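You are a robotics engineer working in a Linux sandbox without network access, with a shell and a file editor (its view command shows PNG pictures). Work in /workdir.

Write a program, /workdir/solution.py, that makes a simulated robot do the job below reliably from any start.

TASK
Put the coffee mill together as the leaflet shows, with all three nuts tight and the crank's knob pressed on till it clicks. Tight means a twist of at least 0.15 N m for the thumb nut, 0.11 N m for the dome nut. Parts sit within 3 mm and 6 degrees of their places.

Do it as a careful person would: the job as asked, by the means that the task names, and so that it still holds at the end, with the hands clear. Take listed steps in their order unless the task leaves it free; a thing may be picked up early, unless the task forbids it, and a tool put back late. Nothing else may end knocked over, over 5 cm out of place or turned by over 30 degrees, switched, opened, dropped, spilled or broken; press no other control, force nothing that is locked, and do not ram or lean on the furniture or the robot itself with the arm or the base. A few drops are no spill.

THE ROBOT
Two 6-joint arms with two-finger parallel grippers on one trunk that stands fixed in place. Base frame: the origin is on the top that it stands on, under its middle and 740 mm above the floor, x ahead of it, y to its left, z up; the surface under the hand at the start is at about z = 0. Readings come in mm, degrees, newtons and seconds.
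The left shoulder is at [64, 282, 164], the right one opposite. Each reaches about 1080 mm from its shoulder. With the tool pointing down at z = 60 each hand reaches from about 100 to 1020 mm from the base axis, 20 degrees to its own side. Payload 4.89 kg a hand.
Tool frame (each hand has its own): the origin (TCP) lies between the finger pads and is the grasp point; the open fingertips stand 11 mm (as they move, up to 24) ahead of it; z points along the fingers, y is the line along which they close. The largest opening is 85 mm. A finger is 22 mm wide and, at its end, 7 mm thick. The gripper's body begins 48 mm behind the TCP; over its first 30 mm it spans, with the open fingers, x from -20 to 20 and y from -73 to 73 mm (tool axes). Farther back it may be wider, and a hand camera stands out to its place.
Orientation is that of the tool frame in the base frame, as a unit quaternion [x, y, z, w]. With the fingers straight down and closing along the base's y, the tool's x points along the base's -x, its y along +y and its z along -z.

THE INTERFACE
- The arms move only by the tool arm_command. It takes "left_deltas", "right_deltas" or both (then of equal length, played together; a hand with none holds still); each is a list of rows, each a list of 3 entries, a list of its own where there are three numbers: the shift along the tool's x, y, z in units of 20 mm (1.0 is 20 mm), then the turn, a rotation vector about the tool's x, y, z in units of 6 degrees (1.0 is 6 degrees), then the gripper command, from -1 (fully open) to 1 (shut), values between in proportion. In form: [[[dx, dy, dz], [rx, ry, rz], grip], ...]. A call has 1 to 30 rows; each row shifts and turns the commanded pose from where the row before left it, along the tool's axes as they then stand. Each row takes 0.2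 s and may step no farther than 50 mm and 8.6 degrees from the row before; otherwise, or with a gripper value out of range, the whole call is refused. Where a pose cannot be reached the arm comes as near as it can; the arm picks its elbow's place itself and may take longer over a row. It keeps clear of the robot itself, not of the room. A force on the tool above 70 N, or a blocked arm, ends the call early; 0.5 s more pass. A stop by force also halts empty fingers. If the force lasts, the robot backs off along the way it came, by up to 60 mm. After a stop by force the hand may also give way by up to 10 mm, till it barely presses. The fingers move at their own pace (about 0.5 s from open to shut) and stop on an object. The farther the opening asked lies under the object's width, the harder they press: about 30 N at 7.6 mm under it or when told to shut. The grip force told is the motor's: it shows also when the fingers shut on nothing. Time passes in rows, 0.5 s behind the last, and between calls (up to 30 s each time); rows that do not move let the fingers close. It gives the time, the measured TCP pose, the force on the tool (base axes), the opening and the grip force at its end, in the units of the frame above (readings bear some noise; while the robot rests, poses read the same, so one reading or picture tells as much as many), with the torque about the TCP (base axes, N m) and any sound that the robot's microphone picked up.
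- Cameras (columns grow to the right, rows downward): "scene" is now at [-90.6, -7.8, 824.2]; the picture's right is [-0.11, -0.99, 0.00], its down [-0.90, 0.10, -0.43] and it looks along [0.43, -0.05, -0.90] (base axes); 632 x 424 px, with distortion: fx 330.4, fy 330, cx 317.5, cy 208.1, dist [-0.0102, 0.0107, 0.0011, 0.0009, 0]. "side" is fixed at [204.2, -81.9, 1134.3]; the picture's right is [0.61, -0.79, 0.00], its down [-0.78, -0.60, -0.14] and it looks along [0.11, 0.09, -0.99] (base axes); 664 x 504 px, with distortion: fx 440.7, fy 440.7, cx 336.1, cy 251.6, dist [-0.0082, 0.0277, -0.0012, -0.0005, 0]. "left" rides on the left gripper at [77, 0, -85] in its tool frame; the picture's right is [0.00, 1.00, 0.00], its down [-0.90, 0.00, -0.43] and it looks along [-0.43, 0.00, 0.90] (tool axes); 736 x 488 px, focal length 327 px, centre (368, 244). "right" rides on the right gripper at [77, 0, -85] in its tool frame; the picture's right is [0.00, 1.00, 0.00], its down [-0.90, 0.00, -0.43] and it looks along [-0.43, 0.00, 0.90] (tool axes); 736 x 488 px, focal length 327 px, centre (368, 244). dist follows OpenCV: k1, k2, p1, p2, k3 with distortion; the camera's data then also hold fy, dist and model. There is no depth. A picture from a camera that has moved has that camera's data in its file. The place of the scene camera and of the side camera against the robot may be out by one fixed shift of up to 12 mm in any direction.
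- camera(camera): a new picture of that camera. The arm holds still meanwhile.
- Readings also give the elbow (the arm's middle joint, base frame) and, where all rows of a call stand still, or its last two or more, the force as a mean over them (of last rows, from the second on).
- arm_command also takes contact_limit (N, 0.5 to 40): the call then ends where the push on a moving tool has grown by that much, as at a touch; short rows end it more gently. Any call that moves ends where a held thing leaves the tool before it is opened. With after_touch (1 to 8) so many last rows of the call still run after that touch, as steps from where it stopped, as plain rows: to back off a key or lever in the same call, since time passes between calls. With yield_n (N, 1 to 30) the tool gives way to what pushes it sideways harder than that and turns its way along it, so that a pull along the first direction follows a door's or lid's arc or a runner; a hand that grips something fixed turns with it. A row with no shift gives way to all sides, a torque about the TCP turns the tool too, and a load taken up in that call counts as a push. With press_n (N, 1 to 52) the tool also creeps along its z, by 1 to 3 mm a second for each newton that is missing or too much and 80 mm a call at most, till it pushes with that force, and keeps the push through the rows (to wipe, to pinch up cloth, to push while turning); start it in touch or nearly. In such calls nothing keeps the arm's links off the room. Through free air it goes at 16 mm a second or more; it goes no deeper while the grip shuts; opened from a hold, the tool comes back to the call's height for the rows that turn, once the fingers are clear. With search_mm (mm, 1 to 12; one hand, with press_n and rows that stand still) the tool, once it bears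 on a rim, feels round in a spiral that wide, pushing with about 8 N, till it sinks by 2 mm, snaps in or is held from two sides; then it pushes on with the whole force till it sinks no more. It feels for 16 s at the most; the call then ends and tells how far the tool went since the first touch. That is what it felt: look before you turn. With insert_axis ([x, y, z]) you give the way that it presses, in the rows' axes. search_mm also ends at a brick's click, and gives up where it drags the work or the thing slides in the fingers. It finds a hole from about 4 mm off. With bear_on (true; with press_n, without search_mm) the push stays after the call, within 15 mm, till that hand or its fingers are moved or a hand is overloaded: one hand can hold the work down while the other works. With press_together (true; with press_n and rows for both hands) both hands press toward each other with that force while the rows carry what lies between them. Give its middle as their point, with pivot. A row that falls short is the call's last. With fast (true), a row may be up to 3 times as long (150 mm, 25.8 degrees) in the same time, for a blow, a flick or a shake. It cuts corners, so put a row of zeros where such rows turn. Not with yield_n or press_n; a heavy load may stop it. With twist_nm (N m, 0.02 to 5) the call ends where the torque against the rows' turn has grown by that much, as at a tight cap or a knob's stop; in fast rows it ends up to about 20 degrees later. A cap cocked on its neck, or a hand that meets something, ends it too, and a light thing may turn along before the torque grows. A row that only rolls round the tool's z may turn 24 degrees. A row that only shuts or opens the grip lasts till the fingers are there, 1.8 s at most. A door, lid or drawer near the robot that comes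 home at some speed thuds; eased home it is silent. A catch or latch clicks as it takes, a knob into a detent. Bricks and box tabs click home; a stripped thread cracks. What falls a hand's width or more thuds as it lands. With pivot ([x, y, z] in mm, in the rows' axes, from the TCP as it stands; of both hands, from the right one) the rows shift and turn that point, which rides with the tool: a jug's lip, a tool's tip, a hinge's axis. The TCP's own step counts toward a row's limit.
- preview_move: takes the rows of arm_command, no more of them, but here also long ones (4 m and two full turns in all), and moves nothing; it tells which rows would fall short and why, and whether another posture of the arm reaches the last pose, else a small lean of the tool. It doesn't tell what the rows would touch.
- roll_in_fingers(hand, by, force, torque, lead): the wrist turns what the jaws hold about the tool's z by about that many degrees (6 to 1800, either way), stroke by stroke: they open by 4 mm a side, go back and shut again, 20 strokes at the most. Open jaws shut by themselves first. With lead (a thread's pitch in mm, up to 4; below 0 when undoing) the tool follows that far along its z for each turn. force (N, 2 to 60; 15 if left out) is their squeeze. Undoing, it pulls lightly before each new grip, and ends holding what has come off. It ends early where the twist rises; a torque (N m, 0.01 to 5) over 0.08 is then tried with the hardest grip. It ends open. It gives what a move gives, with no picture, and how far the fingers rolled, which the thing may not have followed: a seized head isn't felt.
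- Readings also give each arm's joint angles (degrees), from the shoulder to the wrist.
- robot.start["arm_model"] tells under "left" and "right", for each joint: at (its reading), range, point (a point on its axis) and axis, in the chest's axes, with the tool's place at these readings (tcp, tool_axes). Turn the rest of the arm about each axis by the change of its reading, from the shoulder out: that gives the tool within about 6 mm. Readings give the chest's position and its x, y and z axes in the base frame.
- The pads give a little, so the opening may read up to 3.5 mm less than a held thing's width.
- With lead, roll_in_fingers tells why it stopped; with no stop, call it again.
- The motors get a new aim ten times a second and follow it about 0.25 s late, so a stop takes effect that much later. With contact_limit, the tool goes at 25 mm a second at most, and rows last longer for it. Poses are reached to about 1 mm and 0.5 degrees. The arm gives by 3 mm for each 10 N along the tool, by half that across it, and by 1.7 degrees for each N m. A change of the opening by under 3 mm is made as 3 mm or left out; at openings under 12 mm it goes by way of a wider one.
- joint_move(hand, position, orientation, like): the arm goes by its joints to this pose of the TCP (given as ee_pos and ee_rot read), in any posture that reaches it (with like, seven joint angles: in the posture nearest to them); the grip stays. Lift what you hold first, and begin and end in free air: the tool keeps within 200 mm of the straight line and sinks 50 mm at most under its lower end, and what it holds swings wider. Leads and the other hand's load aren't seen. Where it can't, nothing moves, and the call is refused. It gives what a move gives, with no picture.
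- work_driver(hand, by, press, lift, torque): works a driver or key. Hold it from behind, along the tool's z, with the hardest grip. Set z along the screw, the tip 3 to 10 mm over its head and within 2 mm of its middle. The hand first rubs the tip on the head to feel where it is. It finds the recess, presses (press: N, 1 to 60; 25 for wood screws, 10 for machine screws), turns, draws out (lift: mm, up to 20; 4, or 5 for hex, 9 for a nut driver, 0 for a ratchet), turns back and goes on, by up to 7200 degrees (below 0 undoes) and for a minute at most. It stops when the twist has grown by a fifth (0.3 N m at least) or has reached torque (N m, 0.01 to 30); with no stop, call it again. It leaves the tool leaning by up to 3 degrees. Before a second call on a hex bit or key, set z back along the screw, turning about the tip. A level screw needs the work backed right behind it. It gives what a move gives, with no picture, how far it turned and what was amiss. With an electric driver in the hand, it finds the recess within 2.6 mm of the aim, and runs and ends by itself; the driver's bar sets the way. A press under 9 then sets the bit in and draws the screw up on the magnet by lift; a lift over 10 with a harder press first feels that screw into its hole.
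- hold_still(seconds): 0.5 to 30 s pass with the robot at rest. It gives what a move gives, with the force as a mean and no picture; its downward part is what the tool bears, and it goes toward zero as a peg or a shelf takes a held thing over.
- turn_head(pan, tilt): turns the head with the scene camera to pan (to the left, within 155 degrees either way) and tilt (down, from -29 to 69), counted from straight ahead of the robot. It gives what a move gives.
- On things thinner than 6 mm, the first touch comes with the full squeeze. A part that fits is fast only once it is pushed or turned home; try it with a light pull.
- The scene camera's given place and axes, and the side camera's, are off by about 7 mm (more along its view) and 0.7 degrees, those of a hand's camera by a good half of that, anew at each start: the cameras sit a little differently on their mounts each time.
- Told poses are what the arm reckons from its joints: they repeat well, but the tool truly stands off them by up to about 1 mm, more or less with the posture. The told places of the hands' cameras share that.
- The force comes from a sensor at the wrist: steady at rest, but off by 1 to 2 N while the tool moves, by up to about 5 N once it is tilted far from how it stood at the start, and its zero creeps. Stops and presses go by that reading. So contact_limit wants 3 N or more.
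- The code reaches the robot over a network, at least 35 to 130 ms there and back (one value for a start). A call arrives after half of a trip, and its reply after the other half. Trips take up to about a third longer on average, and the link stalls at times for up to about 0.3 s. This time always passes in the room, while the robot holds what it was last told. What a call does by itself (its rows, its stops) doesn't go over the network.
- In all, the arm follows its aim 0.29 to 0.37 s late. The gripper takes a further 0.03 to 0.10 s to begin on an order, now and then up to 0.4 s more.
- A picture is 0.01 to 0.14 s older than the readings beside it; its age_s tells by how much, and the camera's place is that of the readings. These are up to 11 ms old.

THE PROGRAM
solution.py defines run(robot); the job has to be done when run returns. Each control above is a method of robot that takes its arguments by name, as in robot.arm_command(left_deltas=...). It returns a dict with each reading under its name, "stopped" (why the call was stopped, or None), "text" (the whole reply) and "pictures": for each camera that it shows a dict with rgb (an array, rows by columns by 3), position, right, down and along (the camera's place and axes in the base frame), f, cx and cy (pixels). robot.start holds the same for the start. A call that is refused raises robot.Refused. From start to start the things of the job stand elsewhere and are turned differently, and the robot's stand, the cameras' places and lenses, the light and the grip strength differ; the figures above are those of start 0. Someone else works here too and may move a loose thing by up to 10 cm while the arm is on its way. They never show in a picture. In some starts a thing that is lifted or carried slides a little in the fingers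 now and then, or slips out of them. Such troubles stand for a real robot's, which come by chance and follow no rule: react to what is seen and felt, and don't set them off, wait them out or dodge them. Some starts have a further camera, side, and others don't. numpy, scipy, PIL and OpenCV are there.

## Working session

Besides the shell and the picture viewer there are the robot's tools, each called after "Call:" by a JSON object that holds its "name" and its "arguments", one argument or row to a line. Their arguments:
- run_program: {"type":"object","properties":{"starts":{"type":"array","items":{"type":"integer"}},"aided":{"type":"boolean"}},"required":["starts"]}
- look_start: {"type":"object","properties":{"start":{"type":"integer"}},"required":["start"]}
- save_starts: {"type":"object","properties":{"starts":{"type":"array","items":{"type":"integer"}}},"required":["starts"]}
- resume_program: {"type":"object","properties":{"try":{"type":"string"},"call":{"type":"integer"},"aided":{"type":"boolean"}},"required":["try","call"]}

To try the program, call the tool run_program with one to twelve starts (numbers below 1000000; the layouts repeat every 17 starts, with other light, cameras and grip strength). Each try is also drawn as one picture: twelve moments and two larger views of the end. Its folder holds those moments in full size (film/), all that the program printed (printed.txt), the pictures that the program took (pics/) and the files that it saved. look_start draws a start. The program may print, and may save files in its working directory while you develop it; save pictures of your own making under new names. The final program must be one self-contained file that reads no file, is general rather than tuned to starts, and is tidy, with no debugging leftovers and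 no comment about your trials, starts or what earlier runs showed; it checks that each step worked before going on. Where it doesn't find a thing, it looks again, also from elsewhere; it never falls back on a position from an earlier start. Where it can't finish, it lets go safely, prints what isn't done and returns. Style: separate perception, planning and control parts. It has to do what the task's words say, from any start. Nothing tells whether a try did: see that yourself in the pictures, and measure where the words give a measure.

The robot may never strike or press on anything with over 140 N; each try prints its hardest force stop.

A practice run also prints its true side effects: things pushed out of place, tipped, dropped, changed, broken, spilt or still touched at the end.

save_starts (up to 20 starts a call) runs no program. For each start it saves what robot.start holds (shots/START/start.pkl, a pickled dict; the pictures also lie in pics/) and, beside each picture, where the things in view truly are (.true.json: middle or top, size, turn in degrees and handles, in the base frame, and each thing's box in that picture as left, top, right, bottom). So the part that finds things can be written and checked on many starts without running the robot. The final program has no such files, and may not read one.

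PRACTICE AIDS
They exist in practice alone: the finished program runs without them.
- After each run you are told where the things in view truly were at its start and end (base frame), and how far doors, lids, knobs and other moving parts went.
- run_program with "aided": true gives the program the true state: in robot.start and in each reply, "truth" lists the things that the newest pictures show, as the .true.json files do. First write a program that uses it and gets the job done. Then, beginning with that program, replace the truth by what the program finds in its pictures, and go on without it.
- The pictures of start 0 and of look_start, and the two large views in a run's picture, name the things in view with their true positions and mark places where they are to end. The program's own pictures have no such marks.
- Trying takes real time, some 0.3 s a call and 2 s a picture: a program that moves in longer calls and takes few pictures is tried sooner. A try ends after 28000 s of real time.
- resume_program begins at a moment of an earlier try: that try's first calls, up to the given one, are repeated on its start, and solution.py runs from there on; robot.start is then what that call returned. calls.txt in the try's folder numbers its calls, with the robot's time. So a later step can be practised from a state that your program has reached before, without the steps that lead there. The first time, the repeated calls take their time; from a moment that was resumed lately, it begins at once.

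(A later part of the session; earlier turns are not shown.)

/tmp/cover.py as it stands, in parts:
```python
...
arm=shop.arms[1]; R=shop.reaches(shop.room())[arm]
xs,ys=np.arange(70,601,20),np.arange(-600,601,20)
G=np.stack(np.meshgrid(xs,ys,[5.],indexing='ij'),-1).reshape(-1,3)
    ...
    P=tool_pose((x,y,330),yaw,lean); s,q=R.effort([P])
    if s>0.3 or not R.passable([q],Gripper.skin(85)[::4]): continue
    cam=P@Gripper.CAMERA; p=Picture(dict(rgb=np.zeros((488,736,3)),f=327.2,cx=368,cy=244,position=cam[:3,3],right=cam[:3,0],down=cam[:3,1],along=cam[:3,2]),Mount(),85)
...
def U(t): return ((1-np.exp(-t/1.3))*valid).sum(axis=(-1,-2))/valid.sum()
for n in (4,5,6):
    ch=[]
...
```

Call:
{"name": "run_program", "arguments": {
  "starts": [17,18,19,20,21,22,23,24,25,26,27,28],
  "aided": true
}}

```text
start 17: the program ran to its end; ended at 105 s after 37 calls; force stops 0; side effects: none; picture: runs/014_start17/film.png
truly, at the start (base frame, mm): coffee mill case middle [254.0, 8.0, 74.0], turned -93.0 degrees; grounds drawer middle [187.0, 174.0, 23.0], turned 173.0 degrees; burr shaft middle [227.0, -297.0, 58.0], turned -33.0 degrees; ring burr middle [193.0, -399.0, 10.0], turned -124.0 degrees; copper hopper middle [200.0, -177.0, 20.0], turned -120.0 degrees; mill bridge middle [290.0, 375.0, 5.0], turned -177.0 degrees; nylon bush middle [190.0, 358.0, 5.0], turned 119.0 degrees; setting wheel middle [355.0, -335.0, 4.0], turned -175.0 degrees; mill crank middle [131.0, 1.0, 13.0], turned 87.0 degrees; thumb nut middle [365.0, 263.0, 7.0], turned -144.0 degrees; thumb nut middle [314.0, 159.0, 7.0], turned -19.0 degrees; dome nut middle [369.0, -246.0, 10.0], turned 171.0 degrees; crank knob middle [324.0, -187.0, 15.0], turned 84.0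 degrees; mill leaflet middle [561.0, 9.0, 133.0], turned -93.0 degrees; spacer sleeve middle [395.0, 535.0, 22.0], turned 90.0 degrees; espresso coffee pod middle [295.0, 483.0, 22.0], turned -64.0 degrees
truly, at the end (base frame, mm): coffee mill case middle [254.0, 8.0, 74.0], turned -93.0 degrees; grounds drawer middle [187.0, 174.0, 23.0], turned 173.0 degrees; burr shaft middle [227.0, -297.0, 58.0], turned -33.0 degrees; ring burr middle [193.0, -399.0, 10.0], turned -124.0 degrees; copper hopper middle [200.0, -177.0, 20.0], turned -120.0 degrees; mill bridge middle [290.0, 375.0, 5.0], turned -177.0 degrees; nylon bush middle [190.0, 358.0, 5.0], turned 119.0 degrees; setting wheel middle [355.0, -335.0, 4.0], turned -175.0 degrees; mill crank middle [131.0, 1.0, 13.0], turned 87.0 degrees; thumb nut middle [365.0, 263.0, 7.0], turned -144.0 degrees; thumb nut middle [314.0, 159.0, 7.0], turned -19.0 degrees; dome nut middle [369.0, -246.0, 10.0], turned 171.0 degrees; crank knob middle [324.0, -187.0, 15.0], turned 84.0 degrees; mill leaflet middle [561.0, 9.0, 133.0], turned -93.0 degrees; spacer sleeve middle [395.0, 535.0, 22.0], turned 90.0 degrees; espresso coffee pod middle [295.0, 483.0, 22.0], turned -64.0 degrees

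start 18: the program ran to its end; ended at 104 s after 37 calls; force stops 0; side effects: none; picture: runs/014_start18/film.png
truly, at the start (base frame, mm): coffee mill case middle [333.0, -72.0, 74.0], turned -97.0 degrees; grounds drawer middle [374.0, 89.0, 23.0], turned 87.0 degrees; burr shaft middle [329.0, -273.0, 58.0], turned 61.0 degrees; ring burr middle [150.0, 50.0, 10.0], turned 44.0 degrees; copper hopper middle [524.0, -351.0, 20.0], turned -133.0 degrees; mill bridge middle [252.0, 116.0, 5.0], turned -85.0 degrees; nylon bush middle [451.0, -13.0, 5.0], turned 54.0 degrees; setting wheel middle [208.0, -305.0, 4.0], turned -131.0 degrees; mill crank middle [125.0, 178.0, 13.0], turned -52.0 degrees; thumb nut middle [439.0, 193.0, 7.0], turned 86.0 degrees; thumb nut middle [304.0, 254.0, 7.0], turned -147.0 degrees; dome nut middle [219.0, -198.0, 10.0], turned -88.0 degrees; crank knob middle [322.0, -354.0, 15.0], turned -60.0 degrees; mill leaflet middle [623.0, -27.0, 133.0], turned -88.0 degrees
truly, at the end (base frame, mm): coffee mill case middle [333.0, -72.0, 74.0], turned -97.0 degrees; grounds drawer middle [374.0, 89.0, 23.0], turned 87.0 degrees; burr shaft middle [329.0, -273.0, 58.0], turned 61.0 degrees; ring burr middle [150.0, 50.0, 10.0], turned 44.0 degrees; copper hopper middle [524.0, -351.0, 20.0], turned -133.0 degrees; mill bridge middle [252.0, 116.0, 5.0], turned -85.0 degrees; nylon bush middle [451.0, -13.0, 5.0], turned 54.0 degrees; setting wheel middle [208.0, -305.0, 4.0], turned -131.0 degrees; mill crank middle [125.0, 178.0, 13.0], turned -52.0 degrees; thumb nut middle [439.0, 193.0, 7.0], turned 86.0 degrees; thumb nut middle [304.0, 254.0, 7.0], turned -147.0 degrees; dome nut middle [219.0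, -198.0, 10.0], turned -88.0 degrees; crank knob middle [322.0, -354.0, 15.0], turned -60.0 degrees; mill leaflet middle [623.0, -27.0, 133.0], turned -88.0 degrees; spacer sleeve middle [445.0, 485.0, 22.0], turned 90.0 degrees; espresso coffee pod middle [345.0, 433.0, 22.0], turned -64.0 degrees

start 19: the program ran to its end; ended at 103 s after 37 calls; force stops 0; side effects: none; picture: runs/014_start19/film.png
truly, at the start (base frame, mm): coffee mill case middle [412.0, -80.0, 74.0], turned -1.0 degrees; grounds drawer middle [198.0, 64.0, 23.0], turned -91.0 degrees; burr shaft middle [308.0, -155.0, 58.0], turned -165.0 degrees; ring burr middle [574.0, -364.0, 10.0], turned -31.0 degrees; copper hopper middle [435.0, -337.0, 20.0], turned 90.0 degrees; mill bridge middle [348.0, 159.0, 5.0], turned 76.0 degrees; nylon bush middle [92.0, 264.0, 5.0], turned -50.0 degrees; setting wheel middle [227.0, -307.0, 4.0], turned 133.0 degrees; mill crank middle [455.0, 245.0, 13.0], turned 106.0 degrees; thumb nut middle [207.0, -41.0, 7.0], turned -8.0 degrees; thumb nut middle [305.0, 352.0, 7.0], turned 164.0 degrees; dome nut middle [147.0, -190.0, 10.0], turned 40.0 degrees; crank knob middle [351.0, -244.0, 15.0], turned 84.0 degrees; mill leaflet middle [618.0, -22.0, 133.0], turned -87.0 degrees; tap leaflet middle [434.0, -770.0, 133.0], turned -90.0 degrees
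truly, at the end (base frame, mm): coffee mill case middle [412.0, -80.0, 74.0], turned -1.0 degrees; grounds drawer middle [198.0, 64.0, 23.0], turned -91.0 degrees; burr shaft middle [308.0, -155.0, 58.0], turned -165.0 degrees; ring burr middle [574.0, -364.0, 10.0], turned -31.0 degrees; copper hopper middle [435.0, -337.0, 20.0], turned 90.0 degrees; mill bridge middle [348.0, 159.0, 5.0], turned 76.0 degrees; nylon bush middle [92.0, 264.0, 5.0], turned -50.0 degrees; setting wheel middle [227.0, -307.0, 4.0], turned 133.0 degrees; mill crank middle [455.0, 245.0, 13.0], turned 106.0 degrees; thumb nut middle [207.0, -41.0, 7.0], turned -8.0 degrees; thumb nut middle [305.0, 352.0, 7.0], turned 164.0 degrees; dome nut middle [147.0, -190.0, 10.0], turned 40.0 degrees; crank knob middle [351.0, -244.0, 15.0], turned 84.0 degrees; mill leaflet middle [618.0, -22.0, 133.0], turned -87.0 degrees; spacer sleeve middle [445.0, 485.0, 22.0], turned 90.0 degrees; espresso coffee pod middle [345.0, 433.0, 22.0], turned -64.0 degrees

start 20: the program ran to its end; ended at 103 s after 37 calls; force stops 0; side effects: none; picture: runs/014_start20/film.png
truly, at the start (base frame, mm): coffee mill case middle [346.0, 45.0, 74.0], turned -99.0 degrees; grounds drawer middle [192.0, 4.0, 23.0], turned 178.0 degrees; burr shaft middle [87.0, -37.0, 58.0], turned -69.0 degrees; ring burr middle [418.0, 175.0, 10.0], turned -77.0 degrees; copper hopper middle [435.0, -94.0, 20.0], turned -91.0 degrees; mill bridge middle [426.0, 444.0, 5.0], turned 3.0 degrees; nylon bush middle [202.0, 153.0, 5.0], turned -90.0 degrees; setting wheel middle [335.0, -199.0, 4.0], turned 146.0 degrees; mill crank middle [168.0, 252.0, 13.0], turned 173.0 degrees; thumb nut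 middle [377.0, 382.0, 7.0], turned 9.0 degrees; thumb nut middle [300.0, 209.0, 7.0], turned 30.0 degrees; dome nut middle [457.0, -181.0, 10.0], turned -179.0 degrees; crank knob middle [186.0, -221.0, 15.0], turned 17.0 degrees; mill leaflet middle [623.0, 61.0, 133.0], turned -88.0 degrees; spacer sleeve middle [445.0, 585.0, 22.0], turned 90.0 degrees; espresso coffee pod middle [345.0, 533.0, 22.0], turned -64.0 degrees
truly, at the end (base frame, mm): coffee mill case middle [346.0, 45.0, 74.0], turned -99.0 degrees; grounds drawer middle [192.0, 4.0, 23.0], turned 178.0 degrees; burr shaft middle [87.0, -37.0, 58.0], turned -69.0 degrees; ring burr middle [418.0, 175.0, 10.0], turned -77.0 degrees; copper hopper middle [435.0, -94.0, 20.0], turned -91.0 degrees; mill bridge middle [426.0, 444.0, 5.0], turned 3.0 degrees; nylon bush middle [202.0, 153.0, 5.0], turned -90.0 degrees; setting wheel middle [335.0, -199.0, 4.0], turned 146.0 degrees; mill crank middle [168.0, 252.0, 13.0], turned 173.0 degrees; thumb nut middle [377.0, 382.0, 7.0], turned 9.0 degrees; thumb nut middle [300.0, 209.0, 7.0], turned 30.0 degrees; dome nut middle [457.0, -181.0, 10.0], turned -179.0 degrees; crank knob middle [186.0, -221.0, 15.0], turned 17.0 degrees; mill leaflet middle [623.0, 61.0, 133.0], turned -88.0 degrees; espresso coffee pod middle [345.0, 533.0, 22.0], turned -64.0 degrees; spacer sleeve middle [445.0, 585.0, 22.0], turned 90.0 degrees

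start 21: the program ran to its end; ended at 105 s after 37 calls; force stops 0; side effects: none; picture: runs/014_start21/film.png
truly, at the start (base frame, mm): coffee mill case middle [238.0, -101.0, 74.0], turned 112.0 degrees; grounds drawer middle [219.0, 95.0, 23.0], turned 47.0 degrees; burr shaft middle [179.0, -291.0, 58.0], turned 180.0 degrees; ring burr middle [492.0, -487.0, 10.0], turned 178.0 degrees; copper hopper middle [420.0, -223.0, 20.0], turned -83.0 degrees; mill bridge middle [480.0, -42.0, 5.0], turned 82.0 degrees; nylon bush middle [429.0, 201.0, 5.0], turned 142.0 degrees; setting wheel middle [389.0, -415.0, 4.0], turned 124.0 degrees; mill crank middle [409.0, 257.0, 13.0], turned 8.0 degrees; thumb nut middle [206.0, 284.0, 7.0], turned 17.0 degrees; thumb nut middle [485.0, 119.0, 7.0], turned 73.0 degrees; dome nut middle [394.0, -23.0, 10.0], turned 7.0 degrees; crank knob middle [346.0, -494.0, 15.0], turned 37.0 degrees; mill leaflet middle [627.0, -124.0, 133.0], turned -90.0 degrees
truly, at the end (base frame, mm): coffee mill case middle [238.0, -101.0, 74.0], turned 112.0 degrees; grounds drawer middle [219.0, 95.0, 23.0], turned 47.0 degrees; burr shaft middle [251.0, -318.0, 10.0], turned -93.0 degrees; ring burr middle [492.0, -487.0, 10.0], turned 178.0 degrees; copper hopper middle [420.0, -223.0, 20.0], turned -83.0 degrees; mill bridge middle [480.0, -42.0, 5.0], turned 82.0 degrees; nylon bush middle [429.0, 201.0, 5.0], turned 142.0 degrees; setting wheel middle [389.0, -415.0, 4.0], turned 124.0 degrees; mill crank middle [409.0, 257.0, 13.0], turned 8.0 degrees; thumb nut middle [206.0, 284.0, 7.0], turned 17.0 degrees; thumb nut middle [485.0, 119.0, 7.0], turned 73.0 degrees; dome nut middle [394.0, -23.0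, 10.0], turned 7.0 degrees; crank knob middle [346.0, -494.0, 15.0], turned 37.0 degrees; spacer sleeve middle [445.0, 435.0, 22.0], turned 90.0 degrees; espresso coffee pod middle [345.0, 465.0, 22.0], turned -81.0 degrees; espresso coffee pod middle [345.0, 383.0, 22.0], turned -64.0 degrees

start 22: the program ran to its end; ended at 106 s after 37 calls; force stops 0; side effects: none; picture: runs/014_start22/film.png
truly, at the start (base frame, mm): coffee mill case middle [346.0, -7.0, 74.0], turned 57.0 degrees; grounds drawer middle [81.0, 187.0, 23.0], turned 47.0 degrees; burr shaft middle [399.0, -381.0, 58.0], turned -173.0 degrees; ring burr middle [234.0, -341.0, 10.0], turned -92.0 degrees; copper hopper middle [386.0, -177.0, 20.0], turned -77.0 degrees; mill bridge middle [496.0, 264.0, 5.0], turned 63.0 degrees; nylon bush middle [374.0, 123.0, 5.0], turned 12.0 degrees; setting wheel middle [198.0, -75.0, 4.0], turned -136.0 degrees; mill crank middle [321.0, 233.0, 13.0], turned 74.0 degrees; thumb nut middle [472.0, 50.0, 7.0], turned 27.0 degrees; thumb nut middle [223.0, 10.0, 7.0], turned 89.0 degrees; dome nut middle [224.0, -160.0, 10.0], turned 116.0 degrees; crank knob middle [478.0, -320.0, 15.0], turned 117.0 degrees; mill leaflet middle [619.0, -90.0, 133.0], turned -90.0 degrees
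truly, at the end (base frame, mm): coffee mill case middle [346.0, -7.0, 74.0], turned 57.0 degrees; grounds drawer middle [81.0, 187.0, 23.0], turned 47.0 degrees; burr shaft middle [399.0, -381.0, 58.0], turned -173.0 degrees; ring burr middle [234.0, -341.0, 10.0], turned -92.0 degrees; copper hopper middle [386.0, -177.0, 20.0], turned -77.0 degrees; mill bridge middle [496.0, 264.0, 5.0], turned 63.0 degrees; nylon bush middle [374.0, 123.0, 5.0], turned 12.0 degrees; setting wheel middle [198.0, -75.0, 4.0], turned -136.0 degrees; mill crank middle [321.0, 233.0, 13.0], turned 74.0 degrees; thumb nut middle [472.0, 50.0, 7.0], turned 27.0 degrees; thumb nut middle [223.0, 10.0, 7.0], turned 89.0 degrees; dome nut middle [224.0, -160.0, 10.0], turned 116.0 degrees; crank knob middle [478.0, -320.0, 15.0], turned 117.0 degrees; mill leaflet middle [619.0, -90.0, 133.0], turned -90.0 degrees; spacer sleeve middle [445.0, 435.0, 22.0], turned 90.0 degrees; espresso coffee pod middle [345.0, 465.0, 22.0], turned -81.0 degrees

start 23: the program ran to its end; ended at 107 s after 37 calls; force stops 0; side effects: none; picture: runs/014_start23/film.png
truly, at the start (base frame, mm): coffee mill case middle [405.0, 19.0, 74.0], turned -75.0 degrees; grounds drawer middle [169.0, 89.0, 23.0], turned -85.0 degrees; burr shaft middle [465.0, -112.0, 58.0], turned -128.0 degrees; ring burr middle [538.0, -253.0, 10.0], turned -91.0 degrees; copper hopper middle [100.0, -198.0, 20.0], turned -132.0 degrees; mill bridge middle [485.0, 332.0, 5.0], turned -31.0 degrees; nylon bush middle [226.0, 264.0, 5.0], turned -117.0 degrees; setting wheel middle [163.0, -13.0, 4.0], turned -104.0 degrees; mill crank middle [429.0, 181.0, 13.0], turned -96.0 degrees; thumb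 nut middle [328.0, 148.0, 7.0], turned -72.0 degrees; thumb nut middle [211.0, 402.0, 7.0], turned 88.0 degrees; dome nut middle [278.0, -127.0, 10.0], turned 102.0 degrees; crank knob middle [442.0, -326.0, 15.0], turned -3.0 degrees; mill leaflet middle [616.0, 48.0, 133.0], turned -89.0 degrees
truly, at the end (base frame, mm): coffee mill case middle [405.0, 19.0, 74.0], turned -75.0 degrees; grounds drawer middle [169.0, 89.0, 23.0], turned -85.0 degrees; burr shaft middle [465.0, -112.0, 58.0], turned -128.0 degrees; ring burr middle [538.0, -253.0, 10.0], turned -91.0 degrees; copper hopper middle [100.0, -198.0, 20.0], turned -132.0 degrees; mill bridge middle [485.0, 332.0, 5.0], turned -31.0 degrees; nylon bush middle [226.0, 264.0, 5.0], turned -117.0 degrees; setting wheel middle [163.0, -13.0, 4.0], turned -104.0 degrees; mill crank middle [429.0, 181.0, 13.0], turned -96.0 degrees; thumb nut middle [328.0, 148.0, 7.0], turned -72.0 degrees; thumb nut middle [211.0, 402.0, 7.0], turned 88.0 degrees; dome nut middle [278.0, -127.0, 10.0], turned 102.0 degrees; crank knob middle [442.0, -326.0, 15.0], turned -3.0 degrees; mill leaflet middle [616.0, 48.0, 133.0], turned -89.0 degrees; espresso coffee pod middle [345.0, 483.0, 22.0], turned -64.0 degrees; spacer sleeve middle [445.0, 535.0, 22.0], turned 90.0 degrees

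start 24: the program ran to its end; ended at 106 s after 37 calls; force stops 0; side effects: none; picture: runs/014_start24/film.png
truly, at the start (base frame, mm): coffee mill case middle [259.0, -37.0, 74.0], turned -81.0 degrees; grounds drawer middle [462.0, 380.0, 23.0], turned 65.0 degrees; burr shaft middle [194.0, -274.0, 10.0], turned 94.0 degrees; ring burr middle [118.0, -32.0, 10.0], turned -25.0 degrees; copper hopper middle [219.0, 137.0, 20.0], turned -171.0 degrees; mill bridge middle [422.0, 197.0, 5.0], turned -95.0 degrees; nylon bush middle [305.0, 95.0, 5.0], turned 106.0 degrees; setting wheel middle [268.0, -306.0, 4.0], turned -108.0 degrees; mill crank middle [229.0, 286.0, 13.0], turned 120.0 degrees; thumb nut middle [265.0, 390.0, 7.0], turned -38.0 degrees; thumb nut middle [28.0, 91.0, 7.0], turned 107.0 degrees; dome nut middle [184.0, -229.0, 10.0], turned -141.0 degrees; crank knob middle [394.0, -93.0, 15.0], turned 5.0 degrees; mill leaflet middle [562.0, 34.0, 133.0], turned -90.0 degrees; spacer sleeve middle [395.0, 535.0, 22.0], turned 90.0 degrees
truly, at the end (base frame, mm): coffee mill case middle [259.0, -37.0, 74.0], turned -81.0 degrees; grounds drawer middle [462.0, 380.0, 23.0], turned 65.0 degrees; burr shaft middle [194.0, -274.0, 10.0], turned 94.0 degrees; ring burr middle [118.0, -32.0, 10.0], turned -25.0 degrees; copper hopper middle [219.0, 137.0, 20.0], turned -171.0 degrees; mill bridge middle [422.0, 197.0, 5.0], turned -95.0 degrees; nylon bush middle [305.0, 95.0, 5.0], turned 106.0 degrees; setting wheel middle [268.0, -306.0, 4.0], turned -108.0 degrees; mill crank middle [229.0, 286.0, 13.0], turned 120.0 degrees; thumb nut middle [265.0, 390.0, 7.0], turned -38.0 degrees; thumb nut middle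 [28.0, 91.0, 7.0], turned 107.0 degrees; dome nut middle [184.0, -229.0, 10.0], turned -141.0 degrees; crank knob middle [394.0, -93.0, 15.0], turned 5.0 degrees; mill leaflet middle [562.0, 34.0, 133.0], turned -90.0 degrees; spacer sleeve middle [395.0, 535.0, 22.0], turned 90.0 degrees; espresso coffee pod middle [295.0, 483.0, 22.0], turned -64.0 degrees

start 25: the program ran to its end; ended at 108 s after 37 calls; force stops 0; side effects: none; picture: runs/014_start25/film.png
truly, at the start (base frame, mm): coffee mill case middle [321.0, -197.0, 74.0], turned -38.0 degrees; grounds drawer middle [279.0, 180.0, 23.0], turned 172.0 degrees; burr shaft middle [188.0, -138.0, 58.0], turned -114.0 degrees; ring burr middle [118.0, -282.0, 10.0], turned 62.0 degrees; copper hopper middle [214.0, -440.0, 20.0], turned 61.0 degrees; mill bridge middle [317.0, 288.0, 5.0], turned -5.0 degrees; nylon bush middle [167.0, 108.0, 5.0], turned 12.0 degrees; setting wheel middle [94.0, -121.0, 4.0], turned -67.0 degrees; mill crank middle [91.0, 205.0, 13.0], turned 122.0 degrees; thumb nut middle [375.0, 203.0, 7.0], turned -4.0 degrees; thumb nut middle [315.0, -11.0, 7.0], turned -12.0 degrees; dome nut middle [298.0, 62.0, 10.0], turned 133.0 degrees; crank knob middle [439.0, -410.0, 15.0], turned 136.0 degrees; mill leaflet middle [553.0, -58.0, 133.0], turned -96.0 degrees; tap leaflet middle [384.0, -770.0, 133.0], turned -90.0 degrees
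truly, at the end (base frame, mm): coffee mill case middle [321.0, -197.0, 74.0], turned -38.0 degrees; grounds drawer middle [279.0, 180.0, 23.0], turned 172.0 degrees; burr shaft middle [188.0, -138.0, 58.0], turned -114.0 degrees; ring burr middle [118.0, -282.0, 10.0], turned 62.0 degrees; copper hopper middle [214.0, -440.0, 20.0], turned 61.0 degrees; mill bridge middle [317.0, 288.0, 5.0], turned -5.0 degrees; nylon bush middle [167.0, 108.0, 5.0], turned 12.0 degrees; setting wheel middle [94.0, -121.0, 4.0], turned -67.0 degrees; mill crank middle [91.0, 205.0, 13.0], turned 122.0 degrees; thumb nut middle [375.0, 203.0, 7.0], turned -4.0 degrees; thumb nut middle [315.0, -11.0, 7.0], turned -12.0 degrees; dome nut middle [298.0, 62.0, 10.0], turned 133.0 degrees; crank knob middle [439.0, -410.0, 15.0], turned 136.0 degrees; mill leaflet middle [553.0, -58.0, 133.0], turned -96.0 degrees; spacer sleeve middle [395.0, 485.0, 22.0], turned 90.0 degrees; espresso coffee pod middle [295.0, 433.0, 22.0], turned -64.0 degrees

start 26: the program ran to its end; ended at 106 s after 37 calls; force stops 0; side effects: none; picture: runs/014_start26/film.png
truly, at the start (base frame, mm): coffee mill case middle [326.0, -39.0, 74.0], turned 90.0 degrees; grounds drawer middle [322.0, 106.0, 23.0], turned -85.0 degrees; burr shaft middle [205.0, 22.0, 58.0], turned 46.0 degrees; ring burr middle [288.0, -221.0, 10.0], turned 172.0 degrees; copper hopper middle [415.0, -206.0, 20.0], turned 145.0 degrees; mill bridge middle [498.0, 339.0, 5.0], turned -4.0 degrees; nylon bush middle [188.0, 108.0, 5.0], turned 59.0 degrees; setting wheel middle [185.0, -327.0, 4.0], turned -143.0 degrees; mill crank middle [448.0, 1.0, 13.0], turned 117.0 degrees; thumb nut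 middle [400.0, 269.0, 7.0], turned -143.0 degrees; thumb nut middle [390.0, 207.0, 7.0], turned -119.0 degrees; dome nut middle [145.0, -258.0, 10.0], turned -165.0 degrees; crank knob middle [383.0, -412.0, 15.0], turned -89.0 degrees; mill leaflet middle [611.0, 2.0, 133.0], turned -93.0 degrees
truly, at the end (base frame, mm): coffee mill case middle [326.0, -39.0, 74.0], turned 90.0 degrees; grounds drawer middle [322.0, 106.0, 23.0], turned -85.0 degrees; burr shaft middle [205.0, 22.0, 58.0], turned 46.0 degrees; ring burr middle [288.0, -221.0, 10.0], turned 172.0 degrees; copper hopper middle [415.0, -206.0, 20.0], turned 145.0 degrees; mill bridge middle [498.0, 339.0, 5.0], turned -4.0 degrees; nylon bush middle [188.0, 108.0, 5.0], turned 59.0 degrees; setting wheel middle [185.0, -327.0, 4.0], turned -143.0 degrees; mill crank middle [448.0, 1.0, 13.0], turned 117.0 degrees; thumb nut middle [400.0, 269.0, 7.0], turned -143.0 degrees; thumb nut middle [390.0, 207.0, 7.0], turned -119.0 degrees; dome nut middle [145.0, -258.0, 10.0], turned -165.0 degrees; crank knob middle [383.0, -412.0, 15.0], turned -89.0 degrees; mill leaflet middle [611.0, 2.0, 133.0], turned -93.0 degrees; spacer sleeve middle [445.0, 485.0, 22.0], turned 90.0 degrees; espresso coffee pod middle [345.0, 433.0, 22.0], turned -64.0 degrees

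start 27: the program ran to its end; ended at 108 s after 37 calls; force stops 0; side effects: none; picture: runs/014_start27/film.png
truly, at the start (base frame, mm): coffee mill case middle [168.0, -68.0, 74.0], turned -2.0 degrees; grounds drawer middle [157.0, 144.0, 23.0], turned 38.0 degrees; burr shaft middle [249.0, -245.0, 58.0], turned 87.0 degrees; ring burr middle [315.0, -289.0, 10.0], turned 7.0 degrees; copper hopper middle [387.0, -12.0, 20.0], turned 100.0 degrees; mill bridge middle [447.0, 211.0, 5.0], turned 94.0 degrees; nylon bush middle [396.0, 95.0, 5.0], turned -79.0 degrees; mill crank middle [209.0, 310.0, 13.0], turned -48.0 degrees; thumb nut middle [334.0, 155.0, 7.0], turned 16.0 degrees; thumb nut middle [528.0, 244.0, 7.0], turned -11.0 degrees; dome nut middle [483.0, -48.0, 10.0], turned -20.0 degrees; crank knob middle [387.0, -406.0, 15.0], turned -174.0 degrees; mill leaflet middle [624.0, -44.0, 133.0], turned -89.0 degrees; tap leaflet middle [434.0, -770.0, 133.0], turned -90.0 degrees
truly, at the end (base frame, mm): coffee mill case middle [168.0, -68.0, 74.0], turned -2.0 degrees; grounds drawer middle [157.0, 144.0, 23.0], turned 38.0 degrees; burr shaft middle [249.0, -245.0, 58.0], turned 87.0 degrees; ring burr middle [315.0, -289.0, 10.0], turned 7.0 degrees; copper hopper middle [387.0, -12.0, 20.0], turned 100.0 degrees; mill bridge middle [447.0, 211.0, 5.0], turned 94.0 degrees; nylon bush middle [396.0, 95.0, 5.0], turned -79.0 degrees; setting wheel middle [168.0, -352.0, 4.0], turned 19.0 degrees; mill crank middle [209.0, 310.0, 13.0], turned -48.0 degrees; thumb nut middle [334.0, 155.0, 7.0], turned 16.0 degrees; thumb nut middle [528.0, 244.0, 7.0], turned -11.0 degrees; dome nut middle [483.0, -48.0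, 10.0], turned -20.0 degrees; crank knob middle [387.0, -406.0, 15.0], turned -174.0 degrees; spacer sleeve middle [445.0, 485.0, 22.0], turned 90.0 degrees; espresso coffee pod middle [345.0, 433.0, 22.0], turned -64.0 degrees; espresso coffee pod middle [345.0, 515.0, 22.0], turned -81.0 degrees

start 28: the program ran to its end; ended at 106 s after 37 calls; force stops 0; side effects: none; picture: runs/014_start28/film.png
truly, at the start (base frame, mm): coffee mill case middle [330.0, -40.0, 74.0], turned -90.0 degrees; grounds drawer middle [271.0, 123.0, 23.0], turned 171.0 degrees; burr shaft middle [357.0, -201.0, 58.0], turned -57.0 degrees; ring burr middle [221.0, -425.0, 10.0], turned -44.0 degrees; copper hopper middle [470.0, -302.0, 20.0], turned 116.0 degrees; mill bridge middle [439.0, 320.0, 5.0], turned -106.0 degrees; nylon bush middle [314.0, 369.0, 5.0], turned -102.0 degrees; setting wheel middle [343.0, -296.0, 4.0], turned -81.0 degrees; mill crank middle [107.0, 234.0, 13.0], turned -130.0 degrees; thumb nut middle [246.0, 311.0, 7.0], turned 23.0 degrees; thumb nut middle [208.0, -78.0, 7.0], turned 28.0 degrees; dome nut middle [184.0, -224.0, 10.0], turned -153.0 degrees; crank knob middle [280.0, -181.0, 15.0], turned -129.0 degrees; mill leaflet middle [588.0, -8.0, 133.0], turned -91.0 degrees
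truly, at the end (base frame, mm): coffee mill case middle [330.0, -40.0, 74.0], turned -90.0 degrees; grounds drawer middle [271.0, 123.0, 23.0], turned 171.0 degrees; burr shaft middle [357.0, -201.0, 58.0], turned -57.0 degrees; ring burr middle [221.0, -425.0, 10.0], turned -44.0 degrees; copper hopper middle [470.0, -302.0, 20.0], turned 116.0 degrees; mill bridge middle [439.0, 320.0, 5.0], turned -106.0 degrees; nylon bush middle [314.0, 369.0, 5.0], turned -102.0 degrees; setting wheel middle [343.0, -296.0, 4.0], turned -81.0 degrees; mill crank middle [107.0, 234.0, 13.0], turned -130.0 degrees; thumb nut middle [246.0, 311.0, 7.0], turned 23.0 degrees; thumb nut middle [208.0, -78.0, 7.0], turned 28.0 degrees; dome nut middle [184.0, -224.0, 10.0], turned -153.0 degrees; crank knob middle [280.0, -181.0, 15.0], turned -129.0 degrees; mill leaflet middle [588.0, -8.0, 133.0], turned -91.0 degrees; spacer sleeve middle [445.0, 485.0, 22.0], turned 90.0 degrees; espresso coffee pod middle [345.0, 433.0, 22.0], turned -64.0 degrees
```

```bash
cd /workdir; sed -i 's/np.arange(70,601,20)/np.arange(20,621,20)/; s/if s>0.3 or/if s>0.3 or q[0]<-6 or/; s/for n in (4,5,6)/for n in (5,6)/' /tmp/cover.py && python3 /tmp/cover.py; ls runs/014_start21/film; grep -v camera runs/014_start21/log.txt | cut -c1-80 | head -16
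```

```text
1007
5 0.9490892730580909 [1.  1.4 2.3 4.7]
   (460, -160, 30, -25, array([ 19.,  11.,  78.,  64.,  95., -10.]))
   (420, -280, 30, -25, array([  7.,  -2.,  92.,  67.,  99., -21.]))
   (260, -280, 150, -25, array([  22.,  -46.,  127.,   96.,  110., -130.]))
   (380, 80, -30, -25, array([35., 14., 77., 80., 67., 63.]))
   (460, -400, 60, -25, array([ -3.,  -6.,  99.,  81., 112., -61.]))
2222233311233434433333223333223223333223333344343321133322222
2222333322344554454433344344455544434433344544554432233332222
2223334444455555554443344466655566644433444555555544444333222
2234444455555555555445555555655565555555445555555555544444322
3344444555555555555555665554445444555665555555555555554444433
3444444555555555555555656455554555546565555555555555554444443
3444444555555555554555554466666666644555554555555555554444443
3444444555555555445555556667788877666555555445555555554444443
3344444555555556665566665566666666655666655666555555554444433
3333344455555556666667776556666666556777666666555555544433333
3333334445555555666666677665555555667766666665555555444333333
.....333344455555556666666666555666666666655555554443333.....
.....2.......44455555666666665556666666655555444.......2.....
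...............3444555555444444444445555554443...............
...............233333333333.......333333333332...............
...............12211111222.........22211111221...............
6 0.9675713946519233 [0.8 2.1 2.8 5.5]
   (460, -160, 60, -25, array([ 24.,   9.,  81.,  69., 104., -33.]))
   (420, -280, 30, -25, array([  7.,  -2.,  92.,  67.,  99., -21.]))
   (260, -340, 120, -25, array([  12.,  -46.,  125.,   87.,  114., -110.]))
   (380, 80, -30, -25, array([35., 14., 77., 80., 67., 63.]))
   (460, -400, 60, -25, array([ -3.,  -6.,  99.,  81., 112., -61.]))
   (260, -160, 150, -25, array([  46.,  -26.,  117.,   97.,  114., -105.]))
2222334422333444544323334444334334444333234454443332244332222
2223444433344555665544455444466644445544455665554433344443222
2234444454456666665554455566766676655544555666666544544444322
3344444556666666666556666667766677666666556666666666554444433
3344455566666666666667887886666666887887666666666666655544433
3344555566666666666676668666666666668666766666666666655554433
4444455666666666665555554455654565544555555666666666665544444
4444445666666666556665555567666667655555666556666666665444444
4444444566666667776666766777664667776676666777666666654444444
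3344444566666667777777776776778776776777777777666666654444433
3334444556666666777777778666777776668777777776666666554444333
.....444455666666666666766777777777667666666666666554444.....
.....3.......66556666665567777777776556666665566.......3.....
...............4455666555555556555555556665544...............
...............333345444444.......444444543333...............
...............11233323322.........22332333211...............
00_0s.png
01_11s.png
02_24s.png
03_30s.png
04_42s.png
05_49s.png
06_62s.png
07_73s.png
08_86s.png
09_92s.png
10_105s.png
11_105s.png
[1 3s] arm_ l 12  pos (420.2 460.4 378.7) F (-0.1 -0.2 0.0) M (0.03 -0.02 -0.01)
[2 5s] arm_ r 5  pos (419.8 -459.7 379.8) F (0.6 0.0 0.1) M (0.00 0.10 -0.03) ga
[3 11s] arm_ l 25  pos (380.9 460.1 329.4) F (-0.3 -0.1 0.7) M (0.05 -0.02 0.00)
[5 18s] arm_ l 30  pos (460.1 339.7 329.2) F (0.4 0.7 -0.2) M (-0.09 0.08 0.05) 
[7 21s] arm_ l 11  pos (420.4 160.1 329.4) F (-0.2 1.6 -0.7) M (-0.15 0.04 0.06)
[9 24s] arm_ l 12  pos (380.0 -80.1 329.3) F (-0.3 0.5 -0.4) M (-0.05 0.00 0.02)
[11 30s] arm_ l 27  pos (300.4 279.9 329.4) F (0.0 0.2 0.2) M (0.00 -0.02 0.00) 
[13 37s] arm_ l 26  pos (420.0 459.9 378.5) F (-0.2 0.0 0.6) M (0.01 -0.06 -0.01
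[14 42s] arm_ r 25  pos (380.0 -459.6 330.0) F (0.6 -0.8 -1.0) M (0.13 0.02 0.07
[16 49s] arm_ r 30  pos (460.1 -339.8 329.2) F (0.4 0.3 1.2) M (0.03 -0.03 -0.02
[18 52s] arm_ r 11  pos (420.3 -159.6 330.0) F (1.1 -0.2 1.1) M (0.08 0.04 -0.08
[20 56s] arm_ r 12  pos (381.3 80.6 329.6) F (0.8 0.3 1.1) M (-0.02 0.01 -0.01) 
[22 62s] arm_ r 27  pos (300.3 -278.9 329.7) F (1.4 0.6 -0.1) M (-0.06 0.16 -0.1
[24 72s] arm_ r 26  pos (419.6 -459.3 379.4) F (0.4 0.6 -0.1) M (-0.09 0.09 -0.0
[25 78s] arm_ l 23  pos (237.5 -101.7 209.7) F (-0.5 0.6 0.6) M (-0.07 -0.08 0.0
[27 82s] arm_ l 15  pos (237.5 -101.6 209.4) F (-0.3 0.0 0.1) M (0.01 -0.02 0.00
```

```bash
cd /workdir && python3 -c "
import cv2,numpy as np
ims=[cv2.imread(f'runs/014_start21/film/{n}.png') for n in ('00_0s','03_30s','04_42s','05_49s')]
print(ims[0].shape); h,w=ims[0].shape[:2]
cv2.imwrite('v/a.png',np.hstack([cv2.resize(i[int(h*.35):int(h*.8),int(w*.45):int(w*.85)],(400,300)) for i in ims]))"
```

```text
(400, 640, 3)
```

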